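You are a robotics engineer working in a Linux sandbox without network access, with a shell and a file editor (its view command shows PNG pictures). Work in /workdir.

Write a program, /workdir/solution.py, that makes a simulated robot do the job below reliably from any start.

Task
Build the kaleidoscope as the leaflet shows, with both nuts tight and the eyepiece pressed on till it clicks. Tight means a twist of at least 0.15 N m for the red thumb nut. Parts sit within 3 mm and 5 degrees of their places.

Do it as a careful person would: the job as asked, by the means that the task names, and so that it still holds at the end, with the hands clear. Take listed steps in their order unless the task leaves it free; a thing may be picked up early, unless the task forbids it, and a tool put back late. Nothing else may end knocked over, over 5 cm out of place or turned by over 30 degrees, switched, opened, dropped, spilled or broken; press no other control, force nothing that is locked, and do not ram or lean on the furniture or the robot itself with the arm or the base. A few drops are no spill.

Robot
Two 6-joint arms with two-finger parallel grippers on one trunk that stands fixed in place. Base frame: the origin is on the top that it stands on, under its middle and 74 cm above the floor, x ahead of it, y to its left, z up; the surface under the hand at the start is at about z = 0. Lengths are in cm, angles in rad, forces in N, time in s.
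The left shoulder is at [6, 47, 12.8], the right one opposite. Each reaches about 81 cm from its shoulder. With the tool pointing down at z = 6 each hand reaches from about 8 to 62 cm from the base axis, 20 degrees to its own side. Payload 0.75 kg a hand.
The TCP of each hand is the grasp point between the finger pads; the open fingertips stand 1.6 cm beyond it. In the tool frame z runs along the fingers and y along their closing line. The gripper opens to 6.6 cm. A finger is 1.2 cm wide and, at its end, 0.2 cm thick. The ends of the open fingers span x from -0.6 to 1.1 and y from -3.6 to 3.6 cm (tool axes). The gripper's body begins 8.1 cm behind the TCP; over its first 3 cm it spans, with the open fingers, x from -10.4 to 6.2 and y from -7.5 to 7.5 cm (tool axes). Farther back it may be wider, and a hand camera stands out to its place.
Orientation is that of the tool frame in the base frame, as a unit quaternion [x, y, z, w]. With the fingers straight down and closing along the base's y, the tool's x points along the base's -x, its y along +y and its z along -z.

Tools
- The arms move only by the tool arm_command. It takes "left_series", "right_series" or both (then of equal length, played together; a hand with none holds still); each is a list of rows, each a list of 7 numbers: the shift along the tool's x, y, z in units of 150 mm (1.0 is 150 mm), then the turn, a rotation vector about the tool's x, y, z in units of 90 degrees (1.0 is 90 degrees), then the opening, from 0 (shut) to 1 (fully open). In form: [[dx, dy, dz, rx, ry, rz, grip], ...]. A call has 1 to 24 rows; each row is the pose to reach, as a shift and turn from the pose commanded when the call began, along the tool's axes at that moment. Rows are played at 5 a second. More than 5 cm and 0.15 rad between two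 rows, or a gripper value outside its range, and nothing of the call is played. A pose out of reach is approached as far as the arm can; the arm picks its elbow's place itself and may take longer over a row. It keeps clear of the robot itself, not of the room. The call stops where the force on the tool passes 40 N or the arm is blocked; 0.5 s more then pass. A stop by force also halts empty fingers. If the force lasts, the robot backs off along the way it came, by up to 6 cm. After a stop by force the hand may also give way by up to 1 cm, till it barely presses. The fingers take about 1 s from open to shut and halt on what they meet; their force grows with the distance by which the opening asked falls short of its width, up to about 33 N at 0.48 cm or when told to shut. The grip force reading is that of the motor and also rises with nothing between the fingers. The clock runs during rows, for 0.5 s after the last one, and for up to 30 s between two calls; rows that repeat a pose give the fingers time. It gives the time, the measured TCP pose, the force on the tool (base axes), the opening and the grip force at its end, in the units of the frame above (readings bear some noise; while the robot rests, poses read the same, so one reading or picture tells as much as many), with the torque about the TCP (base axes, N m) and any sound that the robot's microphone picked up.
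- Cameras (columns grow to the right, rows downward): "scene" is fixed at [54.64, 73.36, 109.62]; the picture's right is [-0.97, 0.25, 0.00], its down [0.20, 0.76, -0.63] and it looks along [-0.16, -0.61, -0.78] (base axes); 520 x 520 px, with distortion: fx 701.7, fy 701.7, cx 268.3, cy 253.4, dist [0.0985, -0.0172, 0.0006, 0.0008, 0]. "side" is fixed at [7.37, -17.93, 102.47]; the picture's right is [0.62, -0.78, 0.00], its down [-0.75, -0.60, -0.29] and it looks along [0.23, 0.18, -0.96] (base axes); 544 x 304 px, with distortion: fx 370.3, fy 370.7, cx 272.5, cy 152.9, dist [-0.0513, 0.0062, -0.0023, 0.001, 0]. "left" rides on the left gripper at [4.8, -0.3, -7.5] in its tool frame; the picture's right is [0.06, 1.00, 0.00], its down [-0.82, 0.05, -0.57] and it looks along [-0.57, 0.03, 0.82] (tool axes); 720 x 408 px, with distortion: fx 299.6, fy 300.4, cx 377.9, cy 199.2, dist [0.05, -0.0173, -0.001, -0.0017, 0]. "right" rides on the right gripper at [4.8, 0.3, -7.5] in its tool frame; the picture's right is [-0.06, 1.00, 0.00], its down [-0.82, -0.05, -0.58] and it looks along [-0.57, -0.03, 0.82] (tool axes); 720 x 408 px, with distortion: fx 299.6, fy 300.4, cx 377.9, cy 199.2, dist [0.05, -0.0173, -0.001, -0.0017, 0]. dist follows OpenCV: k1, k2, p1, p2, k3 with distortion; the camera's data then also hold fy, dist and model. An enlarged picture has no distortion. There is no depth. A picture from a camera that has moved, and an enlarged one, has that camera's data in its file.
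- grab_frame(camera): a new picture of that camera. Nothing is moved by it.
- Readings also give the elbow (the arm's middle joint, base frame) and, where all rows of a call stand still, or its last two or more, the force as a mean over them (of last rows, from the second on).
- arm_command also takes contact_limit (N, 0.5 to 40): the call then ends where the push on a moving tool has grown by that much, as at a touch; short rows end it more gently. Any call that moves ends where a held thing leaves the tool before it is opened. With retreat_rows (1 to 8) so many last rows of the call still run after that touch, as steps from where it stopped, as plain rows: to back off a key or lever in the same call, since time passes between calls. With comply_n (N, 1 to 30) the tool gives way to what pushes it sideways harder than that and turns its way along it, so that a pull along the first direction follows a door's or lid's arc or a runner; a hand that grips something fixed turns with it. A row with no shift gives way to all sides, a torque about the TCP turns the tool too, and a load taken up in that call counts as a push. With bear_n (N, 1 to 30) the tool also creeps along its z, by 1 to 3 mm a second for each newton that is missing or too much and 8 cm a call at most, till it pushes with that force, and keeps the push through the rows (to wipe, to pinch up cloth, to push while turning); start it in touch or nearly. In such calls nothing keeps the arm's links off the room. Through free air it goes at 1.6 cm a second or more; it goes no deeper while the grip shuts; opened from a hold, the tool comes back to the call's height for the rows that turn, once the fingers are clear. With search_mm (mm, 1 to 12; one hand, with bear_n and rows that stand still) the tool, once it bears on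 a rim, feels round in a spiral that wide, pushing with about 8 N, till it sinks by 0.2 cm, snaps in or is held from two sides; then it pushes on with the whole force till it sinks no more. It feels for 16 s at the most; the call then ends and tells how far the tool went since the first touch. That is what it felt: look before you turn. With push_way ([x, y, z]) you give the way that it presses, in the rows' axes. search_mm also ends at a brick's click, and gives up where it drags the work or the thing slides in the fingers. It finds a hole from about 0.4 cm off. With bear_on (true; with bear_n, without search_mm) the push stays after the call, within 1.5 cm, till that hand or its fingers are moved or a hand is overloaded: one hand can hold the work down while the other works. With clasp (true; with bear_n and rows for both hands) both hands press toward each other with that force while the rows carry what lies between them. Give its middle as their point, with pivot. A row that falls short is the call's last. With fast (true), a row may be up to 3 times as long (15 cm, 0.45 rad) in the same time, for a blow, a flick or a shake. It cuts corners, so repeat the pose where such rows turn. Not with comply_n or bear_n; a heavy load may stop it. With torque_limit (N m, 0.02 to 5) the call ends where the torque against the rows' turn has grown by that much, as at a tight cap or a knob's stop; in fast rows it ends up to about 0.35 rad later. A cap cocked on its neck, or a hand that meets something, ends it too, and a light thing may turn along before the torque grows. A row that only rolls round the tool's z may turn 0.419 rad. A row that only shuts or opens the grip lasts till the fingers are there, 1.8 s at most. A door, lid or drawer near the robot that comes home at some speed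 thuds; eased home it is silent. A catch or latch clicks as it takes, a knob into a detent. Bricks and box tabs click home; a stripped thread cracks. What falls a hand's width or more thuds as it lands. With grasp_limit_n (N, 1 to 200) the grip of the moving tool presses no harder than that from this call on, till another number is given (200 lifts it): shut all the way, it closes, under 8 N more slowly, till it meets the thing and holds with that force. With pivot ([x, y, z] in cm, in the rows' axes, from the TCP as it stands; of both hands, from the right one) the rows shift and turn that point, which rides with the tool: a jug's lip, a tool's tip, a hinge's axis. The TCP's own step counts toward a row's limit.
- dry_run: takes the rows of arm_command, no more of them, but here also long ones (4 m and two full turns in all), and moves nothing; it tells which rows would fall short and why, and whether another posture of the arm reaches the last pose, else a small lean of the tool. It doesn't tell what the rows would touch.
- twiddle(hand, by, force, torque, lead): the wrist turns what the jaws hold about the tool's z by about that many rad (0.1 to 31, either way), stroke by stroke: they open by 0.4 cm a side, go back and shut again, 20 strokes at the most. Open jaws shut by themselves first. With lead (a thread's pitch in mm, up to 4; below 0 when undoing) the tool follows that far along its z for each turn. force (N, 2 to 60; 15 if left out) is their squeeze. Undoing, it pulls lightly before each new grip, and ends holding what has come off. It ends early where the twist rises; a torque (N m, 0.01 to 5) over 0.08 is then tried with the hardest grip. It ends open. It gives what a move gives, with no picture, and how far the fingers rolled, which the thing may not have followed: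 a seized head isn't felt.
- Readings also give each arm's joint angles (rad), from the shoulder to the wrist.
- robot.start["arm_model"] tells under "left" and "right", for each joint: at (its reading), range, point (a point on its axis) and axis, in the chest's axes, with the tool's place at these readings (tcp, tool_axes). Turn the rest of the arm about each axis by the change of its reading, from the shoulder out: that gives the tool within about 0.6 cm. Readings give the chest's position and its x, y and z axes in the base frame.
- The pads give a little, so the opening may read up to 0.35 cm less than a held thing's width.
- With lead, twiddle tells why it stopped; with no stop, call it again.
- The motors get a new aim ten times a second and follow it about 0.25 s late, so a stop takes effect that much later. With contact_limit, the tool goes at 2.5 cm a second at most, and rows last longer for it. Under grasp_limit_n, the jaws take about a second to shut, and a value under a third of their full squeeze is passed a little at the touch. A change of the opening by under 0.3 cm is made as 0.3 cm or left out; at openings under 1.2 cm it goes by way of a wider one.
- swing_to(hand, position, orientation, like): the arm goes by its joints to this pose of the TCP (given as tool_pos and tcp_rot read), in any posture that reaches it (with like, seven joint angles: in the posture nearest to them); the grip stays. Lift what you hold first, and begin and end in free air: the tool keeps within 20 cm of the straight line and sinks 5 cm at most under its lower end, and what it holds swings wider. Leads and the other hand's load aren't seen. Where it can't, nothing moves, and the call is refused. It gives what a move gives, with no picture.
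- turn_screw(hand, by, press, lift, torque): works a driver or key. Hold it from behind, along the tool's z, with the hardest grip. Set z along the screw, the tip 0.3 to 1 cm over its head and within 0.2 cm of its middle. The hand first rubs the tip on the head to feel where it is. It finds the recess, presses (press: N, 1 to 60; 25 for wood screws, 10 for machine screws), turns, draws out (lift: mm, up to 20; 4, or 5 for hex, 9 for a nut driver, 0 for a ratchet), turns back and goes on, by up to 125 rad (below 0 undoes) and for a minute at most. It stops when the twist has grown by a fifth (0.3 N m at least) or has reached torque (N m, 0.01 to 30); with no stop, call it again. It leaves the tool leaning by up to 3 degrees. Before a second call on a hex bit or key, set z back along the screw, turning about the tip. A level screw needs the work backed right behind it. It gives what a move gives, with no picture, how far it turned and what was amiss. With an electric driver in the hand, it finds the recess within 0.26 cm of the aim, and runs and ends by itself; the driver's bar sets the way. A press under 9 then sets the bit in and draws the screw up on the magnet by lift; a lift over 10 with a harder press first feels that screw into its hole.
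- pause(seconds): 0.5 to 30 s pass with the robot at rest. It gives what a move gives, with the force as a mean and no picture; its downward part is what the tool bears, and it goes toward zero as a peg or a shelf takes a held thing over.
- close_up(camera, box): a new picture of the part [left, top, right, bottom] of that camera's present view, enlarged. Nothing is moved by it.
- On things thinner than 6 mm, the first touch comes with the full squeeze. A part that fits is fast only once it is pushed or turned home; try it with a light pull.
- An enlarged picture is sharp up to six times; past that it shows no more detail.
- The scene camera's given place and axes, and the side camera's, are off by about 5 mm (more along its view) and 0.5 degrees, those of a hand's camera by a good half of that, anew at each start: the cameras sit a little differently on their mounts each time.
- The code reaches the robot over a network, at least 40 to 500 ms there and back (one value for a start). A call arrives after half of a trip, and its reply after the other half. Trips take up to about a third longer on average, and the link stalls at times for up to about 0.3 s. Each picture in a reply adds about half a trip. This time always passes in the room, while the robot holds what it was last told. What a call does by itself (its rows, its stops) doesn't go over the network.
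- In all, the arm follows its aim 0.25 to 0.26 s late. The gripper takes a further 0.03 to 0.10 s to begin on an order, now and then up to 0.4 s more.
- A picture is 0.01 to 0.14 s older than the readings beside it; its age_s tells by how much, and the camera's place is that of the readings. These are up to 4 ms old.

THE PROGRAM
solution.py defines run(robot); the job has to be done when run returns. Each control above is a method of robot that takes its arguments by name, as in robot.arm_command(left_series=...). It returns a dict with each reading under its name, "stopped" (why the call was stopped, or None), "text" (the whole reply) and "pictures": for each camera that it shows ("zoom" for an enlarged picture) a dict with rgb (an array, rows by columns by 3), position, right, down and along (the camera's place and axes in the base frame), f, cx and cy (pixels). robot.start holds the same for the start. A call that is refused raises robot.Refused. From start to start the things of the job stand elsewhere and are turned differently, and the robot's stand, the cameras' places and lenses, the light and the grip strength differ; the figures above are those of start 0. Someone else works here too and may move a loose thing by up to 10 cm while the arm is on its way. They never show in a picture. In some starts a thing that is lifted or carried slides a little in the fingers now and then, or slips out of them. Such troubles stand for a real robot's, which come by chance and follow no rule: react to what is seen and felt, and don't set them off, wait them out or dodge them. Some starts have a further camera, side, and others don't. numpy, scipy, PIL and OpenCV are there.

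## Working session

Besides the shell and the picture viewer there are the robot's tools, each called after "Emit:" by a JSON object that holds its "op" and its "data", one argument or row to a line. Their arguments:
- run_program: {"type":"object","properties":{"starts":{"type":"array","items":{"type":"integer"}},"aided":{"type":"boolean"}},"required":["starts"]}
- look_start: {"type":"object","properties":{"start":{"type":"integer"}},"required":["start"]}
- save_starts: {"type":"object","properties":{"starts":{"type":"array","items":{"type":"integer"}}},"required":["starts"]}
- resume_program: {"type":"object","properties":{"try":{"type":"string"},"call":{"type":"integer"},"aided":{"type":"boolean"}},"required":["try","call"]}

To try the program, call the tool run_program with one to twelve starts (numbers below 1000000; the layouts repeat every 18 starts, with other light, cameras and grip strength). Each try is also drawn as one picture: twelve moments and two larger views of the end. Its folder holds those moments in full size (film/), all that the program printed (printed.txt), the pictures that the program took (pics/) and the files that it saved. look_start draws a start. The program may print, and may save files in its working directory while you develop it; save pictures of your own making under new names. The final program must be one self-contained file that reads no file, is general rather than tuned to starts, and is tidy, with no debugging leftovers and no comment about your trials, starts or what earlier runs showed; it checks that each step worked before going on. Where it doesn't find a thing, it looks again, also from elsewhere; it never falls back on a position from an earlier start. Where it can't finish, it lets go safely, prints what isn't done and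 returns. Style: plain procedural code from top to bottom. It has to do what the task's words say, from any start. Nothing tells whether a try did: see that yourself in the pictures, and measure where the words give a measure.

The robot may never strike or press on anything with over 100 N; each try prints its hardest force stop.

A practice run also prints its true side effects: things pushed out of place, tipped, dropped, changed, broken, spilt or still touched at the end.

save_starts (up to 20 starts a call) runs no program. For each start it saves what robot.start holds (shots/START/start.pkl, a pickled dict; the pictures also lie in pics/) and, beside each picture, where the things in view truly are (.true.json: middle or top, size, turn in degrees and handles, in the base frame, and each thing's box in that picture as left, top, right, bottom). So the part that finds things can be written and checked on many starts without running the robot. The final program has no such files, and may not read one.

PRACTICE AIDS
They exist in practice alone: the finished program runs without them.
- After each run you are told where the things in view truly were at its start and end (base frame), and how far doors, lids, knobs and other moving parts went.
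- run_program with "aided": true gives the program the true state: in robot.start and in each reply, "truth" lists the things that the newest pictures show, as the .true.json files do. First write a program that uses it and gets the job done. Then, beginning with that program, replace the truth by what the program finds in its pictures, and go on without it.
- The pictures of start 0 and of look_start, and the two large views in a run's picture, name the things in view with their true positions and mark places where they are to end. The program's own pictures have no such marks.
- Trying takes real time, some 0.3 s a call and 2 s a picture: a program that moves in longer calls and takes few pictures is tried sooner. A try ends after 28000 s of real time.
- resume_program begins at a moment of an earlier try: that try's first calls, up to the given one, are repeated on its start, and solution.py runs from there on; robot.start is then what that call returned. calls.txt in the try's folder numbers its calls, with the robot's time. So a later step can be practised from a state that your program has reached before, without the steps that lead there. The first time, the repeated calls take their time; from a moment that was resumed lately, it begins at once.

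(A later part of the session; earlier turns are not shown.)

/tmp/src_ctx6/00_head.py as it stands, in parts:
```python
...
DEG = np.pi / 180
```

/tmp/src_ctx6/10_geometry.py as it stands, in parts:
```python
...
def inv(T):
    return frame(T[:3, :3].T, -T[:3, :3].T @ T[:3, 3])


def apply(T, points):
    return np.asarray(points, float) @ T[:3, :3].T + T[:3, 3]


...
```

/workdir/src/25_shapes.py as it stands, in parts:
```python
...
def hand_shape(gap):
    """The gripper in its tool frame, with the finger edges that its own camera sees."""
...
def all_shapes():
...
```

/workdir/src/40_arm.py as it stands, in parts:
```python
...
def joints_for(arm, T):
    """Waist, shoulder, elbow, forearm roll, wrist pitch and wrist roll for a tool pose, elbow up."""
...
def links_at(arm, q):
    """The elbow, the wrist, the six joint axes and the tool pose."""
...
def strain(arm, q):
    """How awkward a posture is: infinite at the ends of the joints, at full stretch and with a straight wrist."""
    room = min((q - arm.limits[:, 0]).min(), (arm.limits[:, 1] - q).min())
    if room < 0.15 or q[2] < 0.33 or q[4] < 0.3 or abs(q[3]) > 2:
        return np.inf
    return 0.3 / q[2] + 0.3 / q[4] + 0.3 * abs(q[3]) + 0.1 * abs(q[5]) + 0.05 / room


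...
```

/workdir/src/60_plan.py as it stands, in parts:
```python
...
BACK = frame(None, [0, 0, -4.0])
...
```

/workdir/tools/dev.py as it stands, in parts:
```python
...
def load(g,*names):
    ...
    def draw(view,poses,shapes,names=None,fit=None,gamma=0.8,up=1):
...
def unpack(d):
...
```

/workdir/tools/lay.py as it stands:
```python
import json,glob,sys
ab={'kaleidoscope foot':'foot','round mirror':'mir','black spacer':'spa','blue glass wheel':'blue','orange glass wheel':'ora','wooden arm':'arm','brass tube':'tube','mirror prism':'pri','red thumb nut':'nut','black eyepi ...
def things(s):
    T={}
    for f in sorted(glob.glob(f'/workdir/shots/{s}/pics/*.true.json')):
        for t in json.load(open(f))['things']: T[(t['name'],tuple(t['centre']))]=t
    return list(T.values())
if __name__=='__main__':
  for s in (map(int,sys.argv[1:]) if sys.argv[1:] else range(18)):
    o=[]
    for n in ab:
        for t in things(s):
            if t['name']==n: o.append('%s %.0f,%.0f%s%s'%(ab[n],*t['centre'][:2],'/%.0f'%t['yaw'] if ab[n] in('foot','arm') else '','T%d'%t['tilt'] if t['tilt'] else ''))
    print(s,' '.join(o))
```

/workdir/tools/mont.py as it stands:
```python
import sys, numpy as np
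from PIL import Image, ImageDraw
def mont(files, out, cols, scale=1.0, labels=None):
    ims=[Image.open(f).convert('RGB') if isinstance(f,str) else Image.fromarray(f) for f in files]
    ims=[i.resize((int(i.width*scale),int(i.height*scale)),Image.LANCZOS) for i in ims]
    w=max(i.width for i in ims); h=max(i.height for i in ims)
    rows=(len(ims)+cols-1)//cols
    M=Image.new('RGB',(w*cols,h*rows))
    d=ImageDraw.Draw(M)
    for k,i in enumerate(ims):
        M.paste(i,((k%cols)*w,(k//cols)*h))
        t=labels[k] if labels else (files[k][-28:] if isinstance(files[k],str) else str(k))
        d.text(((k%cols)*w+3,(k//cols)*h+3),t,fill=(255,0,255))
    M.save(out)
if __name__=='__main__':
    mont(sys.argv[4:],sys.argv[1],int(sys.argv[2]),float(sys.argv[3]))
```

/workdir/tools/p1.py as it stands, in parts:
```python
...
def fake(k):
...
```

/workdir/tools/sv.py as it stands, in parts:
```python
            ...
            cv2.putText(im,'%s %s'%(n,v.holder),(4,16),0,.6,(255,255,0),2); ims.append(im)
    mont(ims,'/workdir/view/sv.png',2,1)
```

```bash
cd /workdir && cat > /tmp/sv2.py <<'E'
from dev import *
load(globals(),'00','10','20','25','30','40','45','50')
shapes=all_shapes(); ims=[]
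for a in sys.argv[1:]:
    run,n,ks=a.split(':'); d=pickle.load(open(glob.glob('/workdir/runs/%s/d%03d_*'%(run,int(n)))[0],'rb'))
    for k in ks:
        v=unpack(d['views'][int(k)]); P=d.get('after',d.get('poses')); im=draw(v,P,shapes,d.get('names',[]))
        cv2.putText(im,'%s %s %s'%(run[9:],n,v.holder),(4,16),0,.6,(255,255,0),2); ims.append(im)
mont(ims,'/workdir/view/sv.png',2,1)
E
cp /tmp/sv2.py tools/sv2.py; ./py tools/sv2.py 021_start9:48:0 021_start13:59:0 021_start11:64:2 021_start11:65:01 021_start11:66:0
```

```text
(no output)
```

View /workdir/view/sv.png

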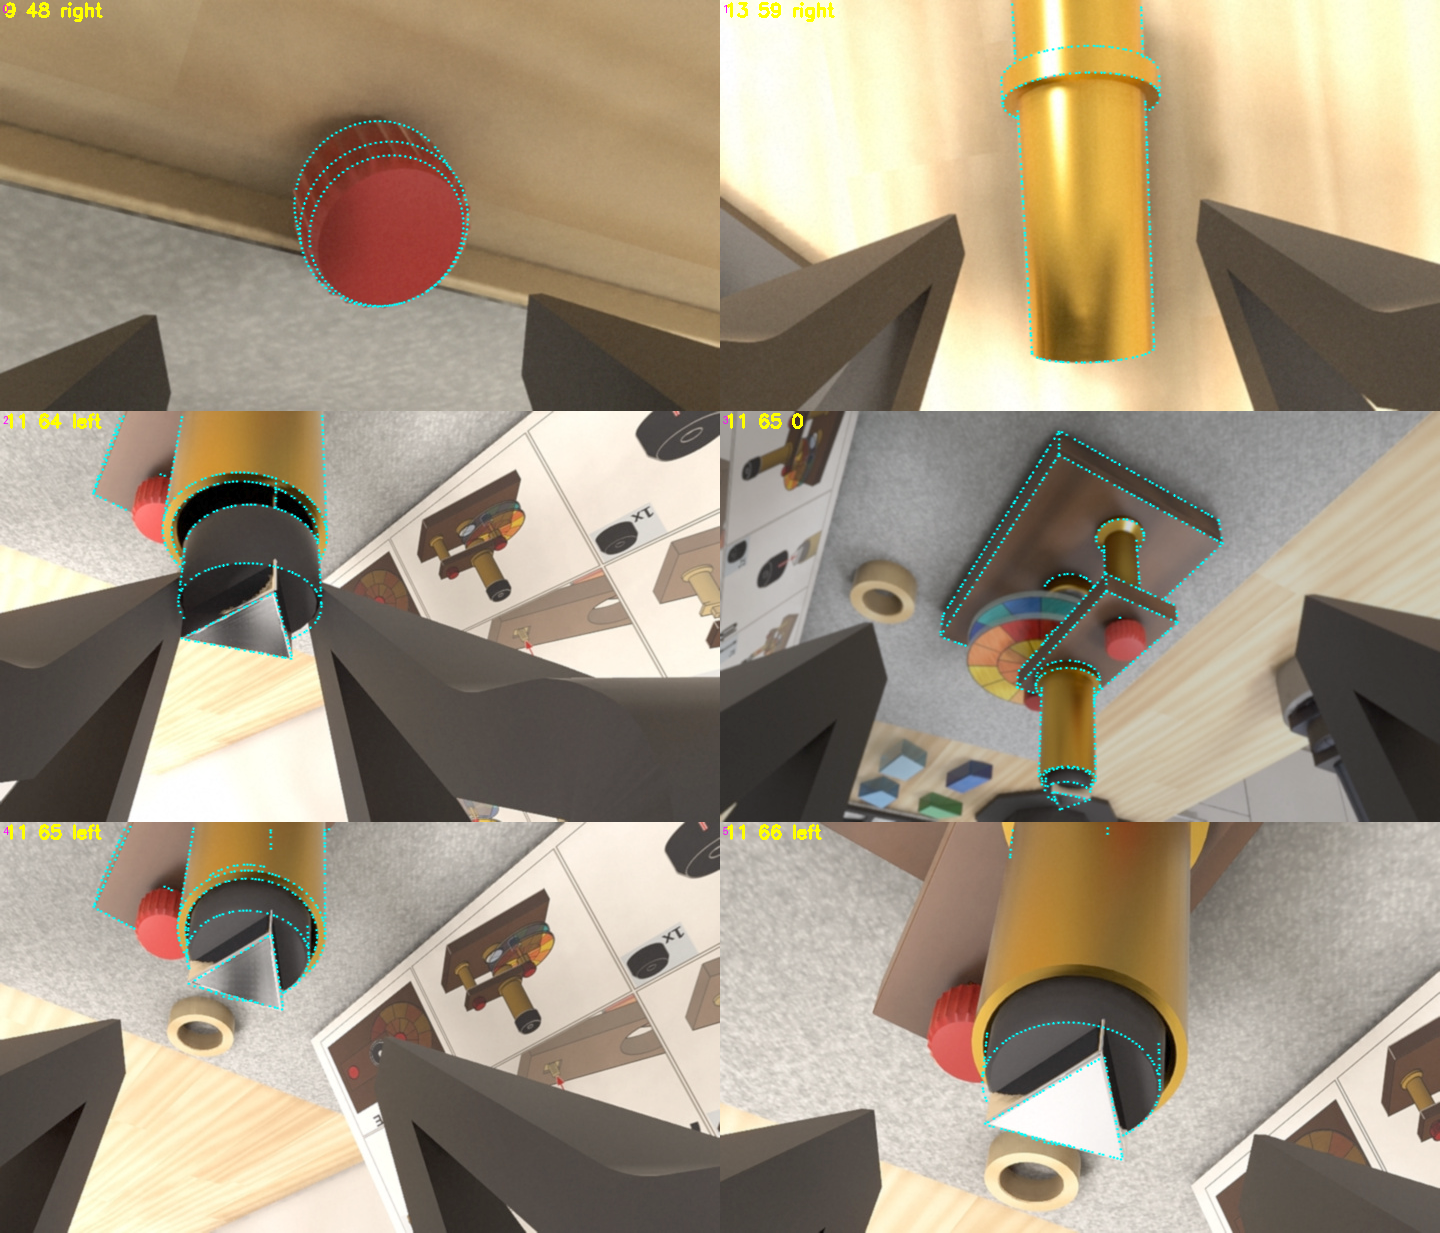

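```bash
cd /workdir && cat > /tmp/a2.py <<'E'
from p1 import *
d=pickle.load(open(glob.glob('runs/021_start13/d059*')[0],'rb')); job=fake(13); P=d['after']; arm=job.arms['right']
T=P['right']@inv(BACK); q=joints_for(arm,T); print(T, q/DEG, '\n',arm.limits.T/DEG, strain(arm,q), arm.shoulder, links_at(arm,q)[:2])
H=hand_shape(5.3)
for s in H.solids:
    c=apply(T,s.corners); print('z %.1f  r_from_stand %.1f'%(c[:,2].min(),np.linalg.norm(c[:,:2]-arm.shoulder[:2],axis=1).min()),end='; ')
print(); print(inv(P['tube'])@T)
d=pickle.load(open(glob.glob('runs/021_start9/d048*')[0],'rb')); job=fake(9); P=d['after']; arm=job.arms['right']
T=P['right']@inv(BACK); q=joints_for(arm,T); print(T,q/DEG,strain(arm,q),P['post nut'])
E
./py /tmp/a2.py; awk '/do_step post nut/{f=1} f' runs/021_start13/log.txt | grep -E "settle|plan_move|!" | sed 's/  */ /g; s/ cpu.*//' | cut -c1-120 | sed -n 7,30p
```

```text
[[  0.076   0.995   0.06   24.635]
 [  0.831  -0.097   0.548 -41.256]
 [  0.551   0.008  -0.834   3.014]
 [  0.      0.      0.      1.   ]] [-16.648  -0.389 142.562  42.59   53.267  47.973] 
 [[-174.992  -92.796   -9.2   -175.033 -105.035 -174.954]
 [ 175.008   81.204  166.8    174.967  125.965  175.047]] 0.8681835336709955 [  6.   -46.99  12.79] (array([  5.801, -46.931,  43.377]), array([ 23.431, -52.202,  19.676]))
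z 1.6  r_from_stand 13.2; z 6.0  r_from_stand 13.0; z 1.7  r_from_stand 21.4; z 6.1  r_from_stand 21.4; z 8.4  r_from_stand 10.4; z 10.2  r_from_stand 14.4; z 10.1  r_from_stand 17.0; z 6.2  r_from_stand 15.6; 
[[-0.506 -0.002  0.863 -0.766]
 [-0.006  1.    -0.001 -0.142]
 [-0.863 -0.005 -0.506  6.563]
 [ 0.     0.     0.     1.   ]]
[[-0.793 -0.454  0.406 16.664]
 [-0.381  0.89   0.25  -3.399]
 [-0.475  0.044 -0.879  2.782]
 [ 0.     0.     0.     1.   ]] [ 86.237  30.236  98.816 -37.366  39.804  86.717] 1.0089858293324165 [[-0.419  0.799 -0.431 16.889]
 [-0.844 -0.518 -0.138 -2.667]
 [-0.333  0.306  0.892  0.495]
 [ 0.     0.     0.     1.   ]]
1241 #708 plan_move tube -> right lean 60 cost 3.3 open 5.3 place None
1260 #718 settle False 5 [-1.7 -0.7 6.2]
1319 #746 plan_move tube -> right lean 60 cost 3.2 open 5.3 place None
1338 #756 settle False 5 [-2.5 -0.4 6.3]
1395 #786 plan_move tube -> right lean 60 cost 4.4 open 5.3 place None
1414 #796 settle False 5 [-2.9 -1. 6.1]
1472 #826 plan_move tube -> right lean 60 cost 4.8 open 5.3 place None
1485 #831 settle False 0 [-3.5 -1.7 8.6]
1540 #860 plan_move tube -> right lean 60 cost 3.7 open 5.3 place None
1554 #865 settle False 0 [-3.2 -2.2 9.2]
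1612 #893 plan_move tube -> right lean 60 cost 4.0 open 5.3 place None
1620 #896 settle False 0 [-2.3 -2.2 9.6]
1677 #925 plan_move tube -> right lean 60 cost 4.9 open 5.3 place None
1684 #928 settle False 0 [-2.7 -1.2 9.8]
1737 #955 plan_move tube -> right lean 60 cost 4.4 open 5.3 place None
1751 #960 settle False 0 [-3.2 -1.6 9.3]
1805 #988 plan_move tube -> right lean 60 cost 3.8 open 5.3 place None
1813 #991 settle False 0 [-3. -2. 9.8]
```

```bash
cd /workdir && ls runs/021_start13/film runs/021_start13/pics | head -20; ls runs/021_start13/pics | wc -l; sed -n '594,604p' runs/021_start13/calls.txt; grep -h "settle" runs/02[01]_*/log.txt | sed -E 's/.*settle (True|False) ([0-9]*).*/\1 \2/' | sort | uniq -c | tr '\n' ';'; grep -H "settle False" runs/021_*/log.txt | grep -v "start13\|start3" | cut -c1-100
```

```text
runs/021_start13/film:
00_0s.png
01_264s.png
02_752s.png
03_762s.png
04_869s.png
05_1036s.png
06_1129s.png
07_1276s.png
08_1429s.png
09_1569s.png
10_1766s.png
11_1823s.png

runs/021_start13/pics:
000_left.json
000_left.png
000_right.json
000_right.png
000_scene.json
778
594 1025.5 s arm_command
595 1025.8 s close_up
596 1027.6 s arm_command
597 1028.7 s arm_command
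598 1029.9 s arm_command
599 1031.0 s arm_command
600 1032.2 s arm_command
601 1033.3 s arm_command
602 1034.5 s arm_command
603 1036.2 s arm_command
604 1036.5 s grab_frame
     11 False 0;     32 False 5;    171 True 0;    119 True 1;     90 True 2;     81 True 3;     58 True 4;     73 True 5;runs/021_start11/log.txt: 516 #272       settle False 0 [ 0.9 -0.9 -9.7]
runs/021_start11/log.txt: 790 #463       settle False 5 [-0.9  0.3 -3.3]
runs/021_start11/log.txt: 914 #548      settle False 5 [ 1.8 -1.4  2.1]
runs/021_start14/log.txt: 593 #307       settle False 5 [ 0.2 -0.7 -2.9]
runs/021_start14/log.txt: 689 #372      settle False 5 [ 0.4 -1.1 -3.2]
runs/021_start14/log.txt: 708 #385      settle False 5 [-0.6 -2.4 -1.7]
runs/021_start14/log.txt: 786 #440      settle False 5 [-1.6 -1.6 -2.1]
runs/021_start14/log.txt: 797 #447      settle False 0 [ 0.8 -1.1 10. ]
runs/021_start2/log.txt: 713 #419      settle False 5 [-0.4 -0.7  3.4]
runs/021_start4/log.txt: 742 #423      settle False 0 [-0.4  0.6  9.2]
runs/021_start8/log.txt: 380 #175       settle False 5 [-0.1 -3.8  5.5]
runs/021_start8/log.txt: 443 #211       settle False 5 [ 0.3  3.4 -2.9]
runs/021_start8/log.txt: 509 #248       settle False 5 [-1.3 -4.1  5.8]
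runs/021_start8/log.txt: 568 #283       settle False 5 [ 0.7  1.8 -3.1]
runs/021_start8/log.txt:1087 #592      settle False 0 [ 5.2 -2.6 10.1]
```

```bash
cd /workdir && wc -l src/*.py && cat src/70_work.py
```

```text
   19 src/00_head.py
   89 src/10_geometry.py
  127 src/20_solids.py
  161 src/25_shapes.py
  203 src/30_vision.py
  113 src/40_arm.py
  121 src/45_moves.py
  114 src/50_look.py
  176 src/55_find.py
  229 src/60_plan.py
  174 src/62_survey.py
  301 src/70_work.py
   81 src/80_run.py
 1908 total


# ---------------------------------------------------------------- close looks

def carry_mounted(job):
    for name, seat in job.seats.items():
        job.poses[name] = job.poses[PARTS[name].host] @ seat


def tie_for(job, hand, name, doubted):
    """What is known of a body's pose: it is held, seated, the foot, or lies where it was last seen."""
    arm, T = job.arms[hand], job.poses[name]
    if name == arm.load:
        return tie(name, hand, arm.load_pose, [2, 6, 3], [0.3, 0.12, 0.3], inv(arm.load_pose) @ frame(None, PAD))
    if name == "foot":
        return tie(name, "base", levelled(T, BOARD_TOP), [0.25, 0.25, 2], [0.5, 0.5, 0.12])
    if name in job.seats:
        spec = PARTS[name]
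        leeway = (2.5, [0.15, 0.15, 0.4]) if doubted else spec.leeway
        return tie(name, spec.host, job.seats[name], *leeway, frame(None, [spec.hold_x, 0, spec.holds[0]]))
    return tie(name, "base", T, [2, 2, 8], [0.8, 0.8, 0.12], frame(T[:3, :3].T, middle_of(job, name, np.eye(4))))


def other_poses(job, hand, name, doubted):
    """How else a part may be, against what holds it: slid or swung in the fingers, or higher or lower in its seat."""
    arm, spec = job.arms[hand], PARTS.get(name)
    if name == arm.load:
        return [frame(turn_y(angle), PAD + [x, 0, z]) @ shifted(arm.load_pose, -PAD)
                for angle, x, z in product((0, -0.25, 0.25), (0, -0.6, 0.6), (0, -0.6, 0.6))]
    if doubted:
        return [frame(job.seats[name][:3, :3], spec.seat[:3, 3] + UP * height) for height in np.arange(0, spec.entry + 0.4, 0.4)]
    return []


def best_relative(job, views, fit, tied, others):
    """Tries a tied part at other poses; gives the one that the pictures confirm clearly better, if any."""
    def merit(result):
        share, length = match(result, tied.name)
        return (share - 0.4) * length

    best, found = 1.2 * max(merit(fit), 0) + 1, None
    for relative in others:
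        poses = {**fit.poses, tied.name: fit.poses[tied.anchor] @ relative}
        ties = [SimpleNamespace(**{**vars(tied), "relative": relative})]
        trial = adjust(poses, job.shapes, [(view, tied.name) for view in views], ties, 0.3)
        if merit(trial) > best:
            best, found = merit(trial), inv(fit.poses[tied.anchor]) @ trial.poses[tied.name]
    return found


def in_view(job, camera, point):
    x, y, z = apply(inv(job.poses[camera] @ job.mounts[camera]), point)
    return abs(x) < z and abs(y) < 0.6 * z


def step_aside(job, hand, names):
    """Takes a watching hand to where its camera adds most to what it sees of these bodies now. Tells whether it got there."""
    arm, tree, options = job.arms[hand], obstacles(job, hand), []
    groups = [points_of(job, name)[::9] for name in names]
    known = [0.01 * np.eye(3) + sighting_gain(job, hand, arm.joints, points).mean(0) for points in groups]
    for heading, elevation in product(range(20, 150, 20), (30, 42, 55)):
        T = looking_pose(job, hand, groups[-1].mean(0), -np.sign(arm.shoulder[1]) * heading * DEG, elevation * DEG, 40)
        q = readings_for(arm, T)
        if strain(arm, q) < 2 and room_at(job, hand, tree, q, 4, HIGH - 2) >= 4:
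            gains = [sighting_gain(job, hand, q, points).mean(0) for points in groups]
            options.append((np.linalg.slogdet(np.add(known, gains))[1].sum(), T))
    return bool(options) and travel(job, hand, max(options, key=lambda option: option[0])[1], 3)


def sight(job, hand, names, doubted=False):
    """Fits these bodies to new pictures, as seen from this hand. Gives how well each of them matches.

    At the foot the other hand looks too, from two sides if a part is held there. With doubted, the last of the bodies
    may well be out of its seat.
    """
    arm, watcher, last, views = job.arms[hand], other(hand), names[-1], []
    while names[0] in job.seats:
        names = [PARTS[names[0]].host] + names
    points = np.vstack([points_of(job, name)[::9] for name in names])
    if "foot" in names and in_view(job, watcher, points.mean(0)):
        views.append(still_view(job, watcher, points, 1.0))
    if "foot" in names and last == arm.load and step_aside(job, watcher, names[-2:]):
        views.append(still_view(job, watcher, points, 1.0))
    for k, view in enumerate(views):
        view.holder = k
    ties = [tie(view.holder, "base", np.eye(4), 0.2, 0.1, view.mount) for view in views]
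    views.append(close_view(job, hand, points, 1.0))
    ties += [tie_for(job, hand, name, doubted and name == last) for name in names]
    poses, sightings = {**job.poses, 0: np.eye(4), 1: np.eye(4)}, [(view, name) for view in views for name in names]
    if names[0] != arm.load:
        shift = best_shift(views[0], names[0], poses, job.shapes, 1.5)[0]
        along = (poses[views[0].holder] @ views[0].mount)[:3, 3] - poses[names[0]][:3, 3]
        shift -= along * shift[2] / max(along[2], 0.4 * size(along))
        for name in [names[0]] + list(job.seats) * (names[0] == "foot"):
            poses[name] = shifted(poses[name], shift)
    fit = adjust(poses, job.shapes, sightings, ties, 0.3)
    if match(fit, last)[0] < SURE:
        relative = best_relative(job, views, fit, ties[-1], other_poses(job, hand, last, doubted))
        if relative is not None:
            ties[-1].relative = relative
            fit = adjust({**fit.poses, last: fit.poses[ties[-1].anchor] @ relative}, job.shapes, sightings, ties, 0.3)
    matches = {name: match(fit, name)[0] for name in names}
    for name in (name for name in names if matches[name] > SEEN):
        job.poses[name] = fit.poses[name]
        if name == arm.load:
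            arm.load_pose = inv(job.poses[hand]) @ fit.poses[name]
        elif name in job.seats:
            job.seats[name] = inv(fit.poses[PARTS[name].host]) @ fit.poses[name]
    carry_mounted(job)
    return matches


def stand_by(job, hands=HANDS):
    """Takes empty hands aside, to where their cameras watch the foot, and opens them."""
    for hand in (hand for hand in hands if not job.arms[hand].load):
        heading = -80 * DEG if hand == "left" else 80 * DEG
        goal = looking_pose(job, hand, job.poses["foot"][:3, 3] + UP * 7, heading, 33 * DEG, 44)
        if size(goal[:3, 3] - job.poses[hand][:3, 3]) > 4 and travel(job, hand, goal) and job.arms[hand].opening < FULL_GAP:
            set_opening(job, hand, FULL_GAP)


def lose(job, name):
    job.last_seen[name] = job.poses.pop(name)[:3, 3]
    job.seats.pop(name, None)


def height_over_seat(job, name):
    return (inv(seat_of(job, name)) @ job.poses[name])[2, 3]


def sits_right(job, name, held=False):
    """Whether a part, as last seen, stands straight in its seat or on its thread; if it is held, whether it may be let go."""
    spec, off = PARTS[name], inv(seat_of(job, name)) @ job.poses[name]
    hold = np.array([spec.hold_x, 0, spec.holds[0]])
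    x, y, height = apply(off, hold) - hold
    turned = size(turn_of(off[:3, :3])) if name == "arm" else lean_of(off)
    return np.hypot(x, y) < 0.25 and -0.3 < height < (spec.short if held else spec.thread) + 0.25 and turned < 4 * DEG


def is_seated(job, hand, name):
    """Looks whether a part sits right. If it doesn't, it is noted as loose or as lost."""
    if sight(job, hand, [name], doubted=True)[name] <= SEEN:
        lose(job, name)
    elif not sits_right(job, name):
        job.seats.pop(name)
    return name in job.seats


# ---------------------------------------------------------------- handling parts

def let_go(job, hand, opening):
    arm = job.arms[hand]
    arm.load, arm.opening = None, opening
    follow(job, hand, [arm.joints])
    glide(job, hand, job.poses[hand] @ BACK)


def pick_up(job, name, move):
    """Takes a part and lifts it. If it isn't where it was seen, it is noted as moved or lost."""
    hand, arm, lift = move.hand, job.arms[move.hand], lift_for(job, name)
    arm.opening, arm.load_width, planned = move.opening, move.width, job.poses[name] @ move.grip
    if travel(job, hand, planned @ BACK) and sight(job, hand, [name])[name] > SEEN:
        goal = job.poses[name] @ move.grip
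        if size(goal[:3, 3] - planned[:3, 3]) > 0.8:
            return False
        if not glide(job, hand, goal)["stopped"] and settle(job, hand, goal, 0.12):
            set_opening(job, hand, 0)
        if grips_it(job, hand):
            arm.load, arm.load_pose = name, inv(job.poses[hand]) @ job.poses[name]
            glide(job, hand, shifted(job.poses[hand], UP * lift), 1.0)
        if grips_it(job, hand):
            return True
        let_go(job, hand, move.opening)
    lose(job, name)
    return False


def put_down(job, hand, name, place, opening):
    """Sets the held part down at a place on the table or the board."""
    arm = job.arms[hand]
    if travel(job, hand, shifted(place @ inv(arm.load_pose), UP * 2.5)) and grips_it(job, hand):
        sight(job, hand, [name])
        glide(job, hand, shifted(place @ inv(arm.load_pose), UP * 0.3))
        glide(job, hand, shifted(place @ inv(arm.load_pose), UP * -0.15), 0.8)
        job.poses[name] = shifted(job.poses[name], UP * (place[2, 3] - job.poses[name][2, 3]))
        let_go(job, hand, opening)


def set_aside(job, hand, name):
    """Frees a hand of a part that didn't get to its place: it is put down somewhere else, unless it has slipped out."""
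    arm = job.arms[hand]
    for place in sum(spare_places(job, name), []):
        way = arm.load and way_as_held(job, hand, place, LIFT)
        if way:
            put_down(job, hand, name, place @ frame(turn_z(way.spin)), way.opening)
    if arm.load:
        let_go(job, hand, min(arm.load_width + 0.8, FULL_GAP))
        lose(job, name)


def lower_in(job, hand, name, goal):
    """Lowers the held part in short steps, with a feel for the way in if it catches. Tells whether it is seen to be in."""
    spec, arm = PARTS[name], job.arms[hand]
    heights = spec.entry - np.cumsum([0.6, 0.5] + [1.4] * 8)
    caught = any(glide(job, hand, goal(height), 0.8)["stopped"] or height_over_seat(job, name) > height + 0.42
                 for height in [*heights[heights > spec.short + 0.1], spec.short - 0.2])
    for feeling in (True,) if caught else (False, True):
        if feeling and grips_it(job, hand):
            play(job, hand, [np.zeros(6)], bear_n=8, search_mm=4, push_way=(arm.command[:3, :3].T @ -UP).tolist())
        if not grips_it(job, hand) or height_over_seat(job, name) > spec.short + 0.6:
            break
        if min(sight(job, hand, [spec.host, name]).values()) > SEEN and sits_right(job, name, held=True):
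            return True
    return False


def insert(job, hand, name):
    """Brings the held part over its seat, lowers it in and lets go of it. Tells whether it got that far."""
    spec, arm = PARTS[name], job.arms[hand]
    hover = spec.entry + 1.7

    def goal(height):
        return seat_of(job, name) @ frame(turn_z(way.spin), UP * height) @ inv(arm.load_pose)

    for _ in range(5):
        way = way_as_held(job, hand, shifted(seat_of(job, name), UP * spec.short), spec.entry + 1.5)
        if not way or not travel(job, hand, goal(hover)) or not grips_it(job, hand):
            return False
        planned, matches = goal(hover), sight(job, hand, [spec.host, name])
        if matches["foot"] <= SEEN and not find_foot_again(job):
            return False
        if min(matches.values()) <= SEEN or size(pose_error(inv(planned) @ goal(hover)) * [7, 7, 7, 1, 1, 1]) > 1.2:
            continue
        glide(job, hand, goal(spec.entry + 0.35))
        settle(job, hand, goal(spec.entry + 0.35), point=apply(arm.load_pose, [spec.hold_x, 0, 0]))
        if lower_in(job, hand, name, goal):
            job.seats[name] = spec.seat @ frame(turn_z(way.spin), UP * spec.thread)
            let_go(job, hand, way.opening)
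            carry_mounted(job)
            return True
        job.failures += 1
        glide(job, hand, shifted(job.poses[hand], UP * (hover - height_over_seat(job, name))), 0.8)
    return False


def wring(job, hand):
    """Presses on the held nut and turns it in small steps. Tells whether the wrist comes to bear the twist of a tight one."""
    follow(job, hand, [job.arms[hand].joints], push=-UP * 6)
    return any(roll(job, hand, 0.05)[hand + "_ft_torque"][2] > 0.25 for _ in range(16))


def screw_down(job, name):
    """Turns a nut down its thread in long strokes. Where the twist stops one of them, it takes a new grip and wrings it tight."""
    def goal(height=0.0):
        nut = apply(seat_of(job, name), UP * (height_over_seat(job, name) + height + 0.35 + TIP))
        q = readings_for(arm, frame(tool_turn(0), nut) @ small_pose(arm.errors[6:12]))
        return true_pose(arm, np.append(q[:5], -2.8))

    hand = min(HANDS, key=lambda h: size(job.poses[name][:3, 3] - job.arms[h].shoulder))
    arm, snug, tight = job.arms[hand], False, False
    stand_by(job)
    arm.opening, arm.load_width = 3.6, PARTS[name].width
    if not travel(job, hand, goal(2.5)):
        return False
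    for _ in range(14):
        if min(sight(job, hand, [name], doubted=True).values()) <= SEEN:
            break
        glide(job, hand, goal())
        settle(job, hand, goal())
        set_opening(job, hand, 0)
        tight = snug and grips_it(job, hand) and wring(job, hand)
        if tight or not grips_it(job, hand):
            break
        if height_over_seat(job, name) > 0.5:
            follow(job, hand, [arm.joints], push=-UP * 4)
        snug = bool(roll(job, hand, 2.8 - arm.joints[5], torque_limit=0.25)["stopped"])
        set_opening(job, hand, 3.3)
        roll(job, hand, -2.8 - arm.joints[5])
    let_go(job, hand, 3.4)
    return is_seated(job, hand, name) and tight and height_over_seat(job, name) < 0.2


def press_on(job, name):
    """Presses on a part with both fingertips, harder and harder, till it clicks."""
    stand_by(job)
    ways = ways_to_hold(job, name, job.poses[name], 0, presses(job.shapes[name].cloud[:, 2].max() + 0.5))
    if ways and not job.clicked:
        (hand, _), way = min(ways.items(), key=lambda item: item[1].cost + item[1].grip.cost)
        arm, stance = job.arms[hand], frame(turn_z(way.spin)) @ way.grip.pose
        arm.opening = way.opening
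        if not travel(job, hand, job.poses[name] @ stance @ BACK) or not is_seated(job, hand, name):
            return False
        goal = job.poses[name] @ stance
        glide(job, hand, goal)
        settle(job, hand, goal)
        for force in range(6, 45, 5):
            if follow(job, hand, [readings_for(arm, shifted(goal, UP * -0.5))], push=-UP * force)["stopped"] or job.clicked:
                break
        glide(job, hand, goal @ BACK)
        return is_seated(job, hand, name) and job.clicked
    return job.clicked
```

```bash
cd /workdir && cat src/80_run.py src/45_moves.py
```

```text
# ---------------------------------------------------------------- the job

def new_job(robot):
    start = robot.start
    job = SimpleNamespace(robot=robot, arms={hand: new_arm(start, hand) for hand in HANDS}, shapes=all_shapes(),
                          poses={"base": np.eye(4)}, mounts={}, seats={}, last_seen={}, greys={}, clicked=False,
                          undone=list(PARTS), failures=0, rng=np.random.default_rng(0))
    for camera, picture in start["pictures"].items():
        job.mounts[camera] = job.arms[camera].read_mount if camera in HANDS else np.eye(4)
        job.poses[camera] = camera_pose(picture)
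    take_readings(job, start)
    return job


def free_hands(job):
    for hand, arm in job.arms.items():
        if arm.load:
            set_aside(job, hand, arm.load)


def mount_part(job, name):
    """Takes a part from wherever it is to its seat. Tells whether it is seen there."""
    job.failures = 0
    for _ in range(12):
        if name not in job.poses and not search_for(job, name):
            return False
        if sits_right(job, name):
            job.seats[name] = inv(job.poses[PARTS[name].host]) @ job.poses[name]
            return True
        stand_by(job)
        move, job.clicked = plan_move(job, name), False
        if move is None:
            lose(job, name)
        elif not pick_up(job, name, move):
            job.failures += 1
        elif move.place is not None:
            put_down(job, move.hand, name, move.place @ frame(turn_z(move.spin)), move.release)
        elif insert(job, move.hand, name) and is_seated(job, move.hand, name):
            return True
        free_hands(job)
    return False


def do_step(job, name):
    """One step of the leaflet: the part is seated, then a nut is tightened and the eyepiece pressed home."""
    for _ in range(4):
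        if name not in job.seats and not mount_part(job, name):
            return False
        if screw_down(job, name) if PARTS[name].thread else name != "eyepiece" or press_on(job, name):
            return True
    return False


def build(job):
    views = survey(job)
    if views is None:
        print("The board and the foot were not found.")
        return
    for name in sorted(PARTS, key=FINDING_ORDER.index):
        if not find_at(job, name, likely_places(job, views, name, grid(MIDDLE, TABLE, 0.5), (0,))):
            search_for(job, name)
    while job.undone and do_step(job, job.undone[0]):
        job.undone.pop(0)


def clear_hands(job):
    free_hands(job)
    if "board" in job.poses:
        stand_by(job)


def run(robot):
    job = new_job(robot)
    for task in (build, clear_hands):
        try:
            task(job)
        except robot.Refused as refusal:
            print("The robot refused a call:", refusal)
    print("Not done: " + ", ".join(job.undone) + "." if job.undone else "The kaleidoscope is built.")


# ---------------------------------------------------------------- moving

def other(hand):
    return HANDS[1 - HANDS.index(hand)]


def read_pose(reply, hand):
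    return frame(Rotation.from_quat(reply[hand + "_tcp_rot"]).as_matrix(), reply[hand + "_tool_pos"])


def set_reading(job, hand, T):
    arm = job.arms[hand]
    arm.joints = joints_for(arm, T)
    job.poses[hand] = true_pose(arm, arm.joints)
    if arm.load:
        job.poses[arm.load] = job.poses[hand] @ arm.load_pose


def take_readings(job, reply):
    for hand, arm in job.arms.items():
        set_reading(job, hand, read_pose(reply, hand))
        arm.gap, arm.joint_readings = reply[hand + "_finger_gap"], reply[hand + "_joint angles"]
    job.clicked |= any(sound in reply["text"].partition("heard:")[2] for sound in ("snap", "click"))
    return reply


def play(job, hand, steps, **options):
    """Plays steps (turn and shift) from the commanded pose, and keeps track of the pose that is commanded afterwards."""
    arm = job.arms[hand]
    rows = [[*(step[3:] / 15).tolist(), *(step[:3] / (np.pi / 2)).tolist(), arm.opening / FULL_GAP] for step in steps]
    reply = take_readings(job, job.robot.arm_command(**{hand + "_series": rows}, **options))
    arm.command = arm.command @ small_pose(steps[-1])
    if reply["stopped"] or "bear_n" in options:
        measured = "is now the measured one" in reply["text"]
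        arm.command = links_at(arm, arm.joints - (0 if measured else sag_and_play(arm, arm.joints)[0]))[3]
        arm.command_known, arm.drift = False, np.zeros(6)
    return reply


def follow(job, hand, path, push=(0, 0, 0)):
    """Takes the joints along a path of readings. Each command leads its joint by the sag, the play and the push (N)."""
    arm = job.arms[hand]
    commands, before = [arm.command], arm.joints
    for q in path:
        sag, slack = sag_and_play(arm, q)
        yielding = SOFTNESS * (joint_slopes(arm, q)[3:].T @ (links_at(arm, q)[3][:3, :3].T @ push)) / 100
        lead = slack * np.clip((q + yielding - before) / (0.12 * DEG), -1, 1) + yielding - sag - arm.drift
        for aim in ([before, q] if len(commands) == 1 and len(path) > 1 else [q]):
            goal, last = links_at(arm, aim + lead)[3], commands[-1]
            step = pose_error(inv(last) @ goal)
            count = int(max(size(step[3:]) / 4.8, size(step[:3]) / 0.145)) + 1
            commands += [blend(last, goal, (k + 1) / count) for k in range(count)]
        before = q
    commands.append(commands[-1])
    for first in range(1, len(commands), 20):
        reply = play(job, hand, [pose_error(inv(arm.command) @ T) for T in commands[first:first + 20]])
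        if reply["stopped"]:
            break
    return reply


def straight(arm, A, B, stride):
    step = pose_error(inv(A) @ B)
    count = int(max(size(step[3:]) / stride, size(step[:3]) / (0.04 * stride))) + 1
    return [readings_for(arm, blend(A, B, (k + 1) / count)) for k in range(count)]


def joint_line(a, b):
    count = int(np.abs((b - a) * [13, 13, 13, 8, 8, 8]).max()) + 1
    return [a + (b - a) * (k + 1) / count for k in range(count)]


def glide(job, hand, goal, stride=1.5, **options):
    return follow(job, hand, straight(job.arms[hand], job.poses[hand], goal, stride), **options)


def settle(job, hand, goal, within=0.08, point=(0, 0, 0)):
    """Corrects the tool, in free air, till this point of it is where the goal pose wants it."""
    arm = job.arms[hand]
    for _ in range(5):
        miss = apply(job.poses[hand], point) - apply(goal, point)
        if size(miss * [1, 1, 0.5]) < within and size(turn_of(goal[:3, :3].T @ job.poses[hand][:3, :3])) < DEG:
            break
        before = arm.joints
        if size(miss) > 0.9 or glide(job, hand, goal)["stopped"]:
            return False
        sag, slack = sag_and_play(arm, arm.joints)
        rest = joints_for(arm, arm.command) + sag + arm.drift
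        arm.drift = np.clip(arm.drift + 0.35 * (arm.joints - np.clip(before, rest - slack, rest + slack)), -1.5 * DEG, 1.5 * DEG)
    return size(apply(job.poses[hand], point) - apply(goal, point)) < 0.3


def set_opening(job, hand, opening):
    job.arms[hand].opening = float(np.clip(opening, 0, FULL_GAP))
    return play(job, hand, [np.zeros(6)])


def grips_it(job, hand):
    arm = job.arms[hand]
    return arm.opening == 0 and abs(arm.gap - arm.load_width + 0.12) < 0.4


def roll(job, hand, angle, stride=0.41, **options):
    """Turns the last joint alone."""
    count = min(int(abs(angle) / stride) + 1, 24)
    return play(job, hand, [np.array([0, 0, angle * (k + 1) / count, 0, 0, 0]) for k in range(count)], **options)


def regain_command(job, hand):
    """After a stop the commanded pose is only guessed; a swing to the present pose makes it known again."""
    arm = job.arms[hand]
    if not arm.command_known:
        command = links_at(arm, arm.joints - sag_and_play(arm, arm.joints)[0])[3]
        try:
            take_readings(job, job.robot.swing_to(hand=hand, position=command[:3, 3].tolist(), like=arm.joint_readings,
                                                  orientation=Rotation.from_matrix(command[:3, :3]).as_quat().tolist()))
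            arm.command, arm.command_known, arm.drift = command, True, np.zeros(6)
        except job.robot.Refused:
            pass
```

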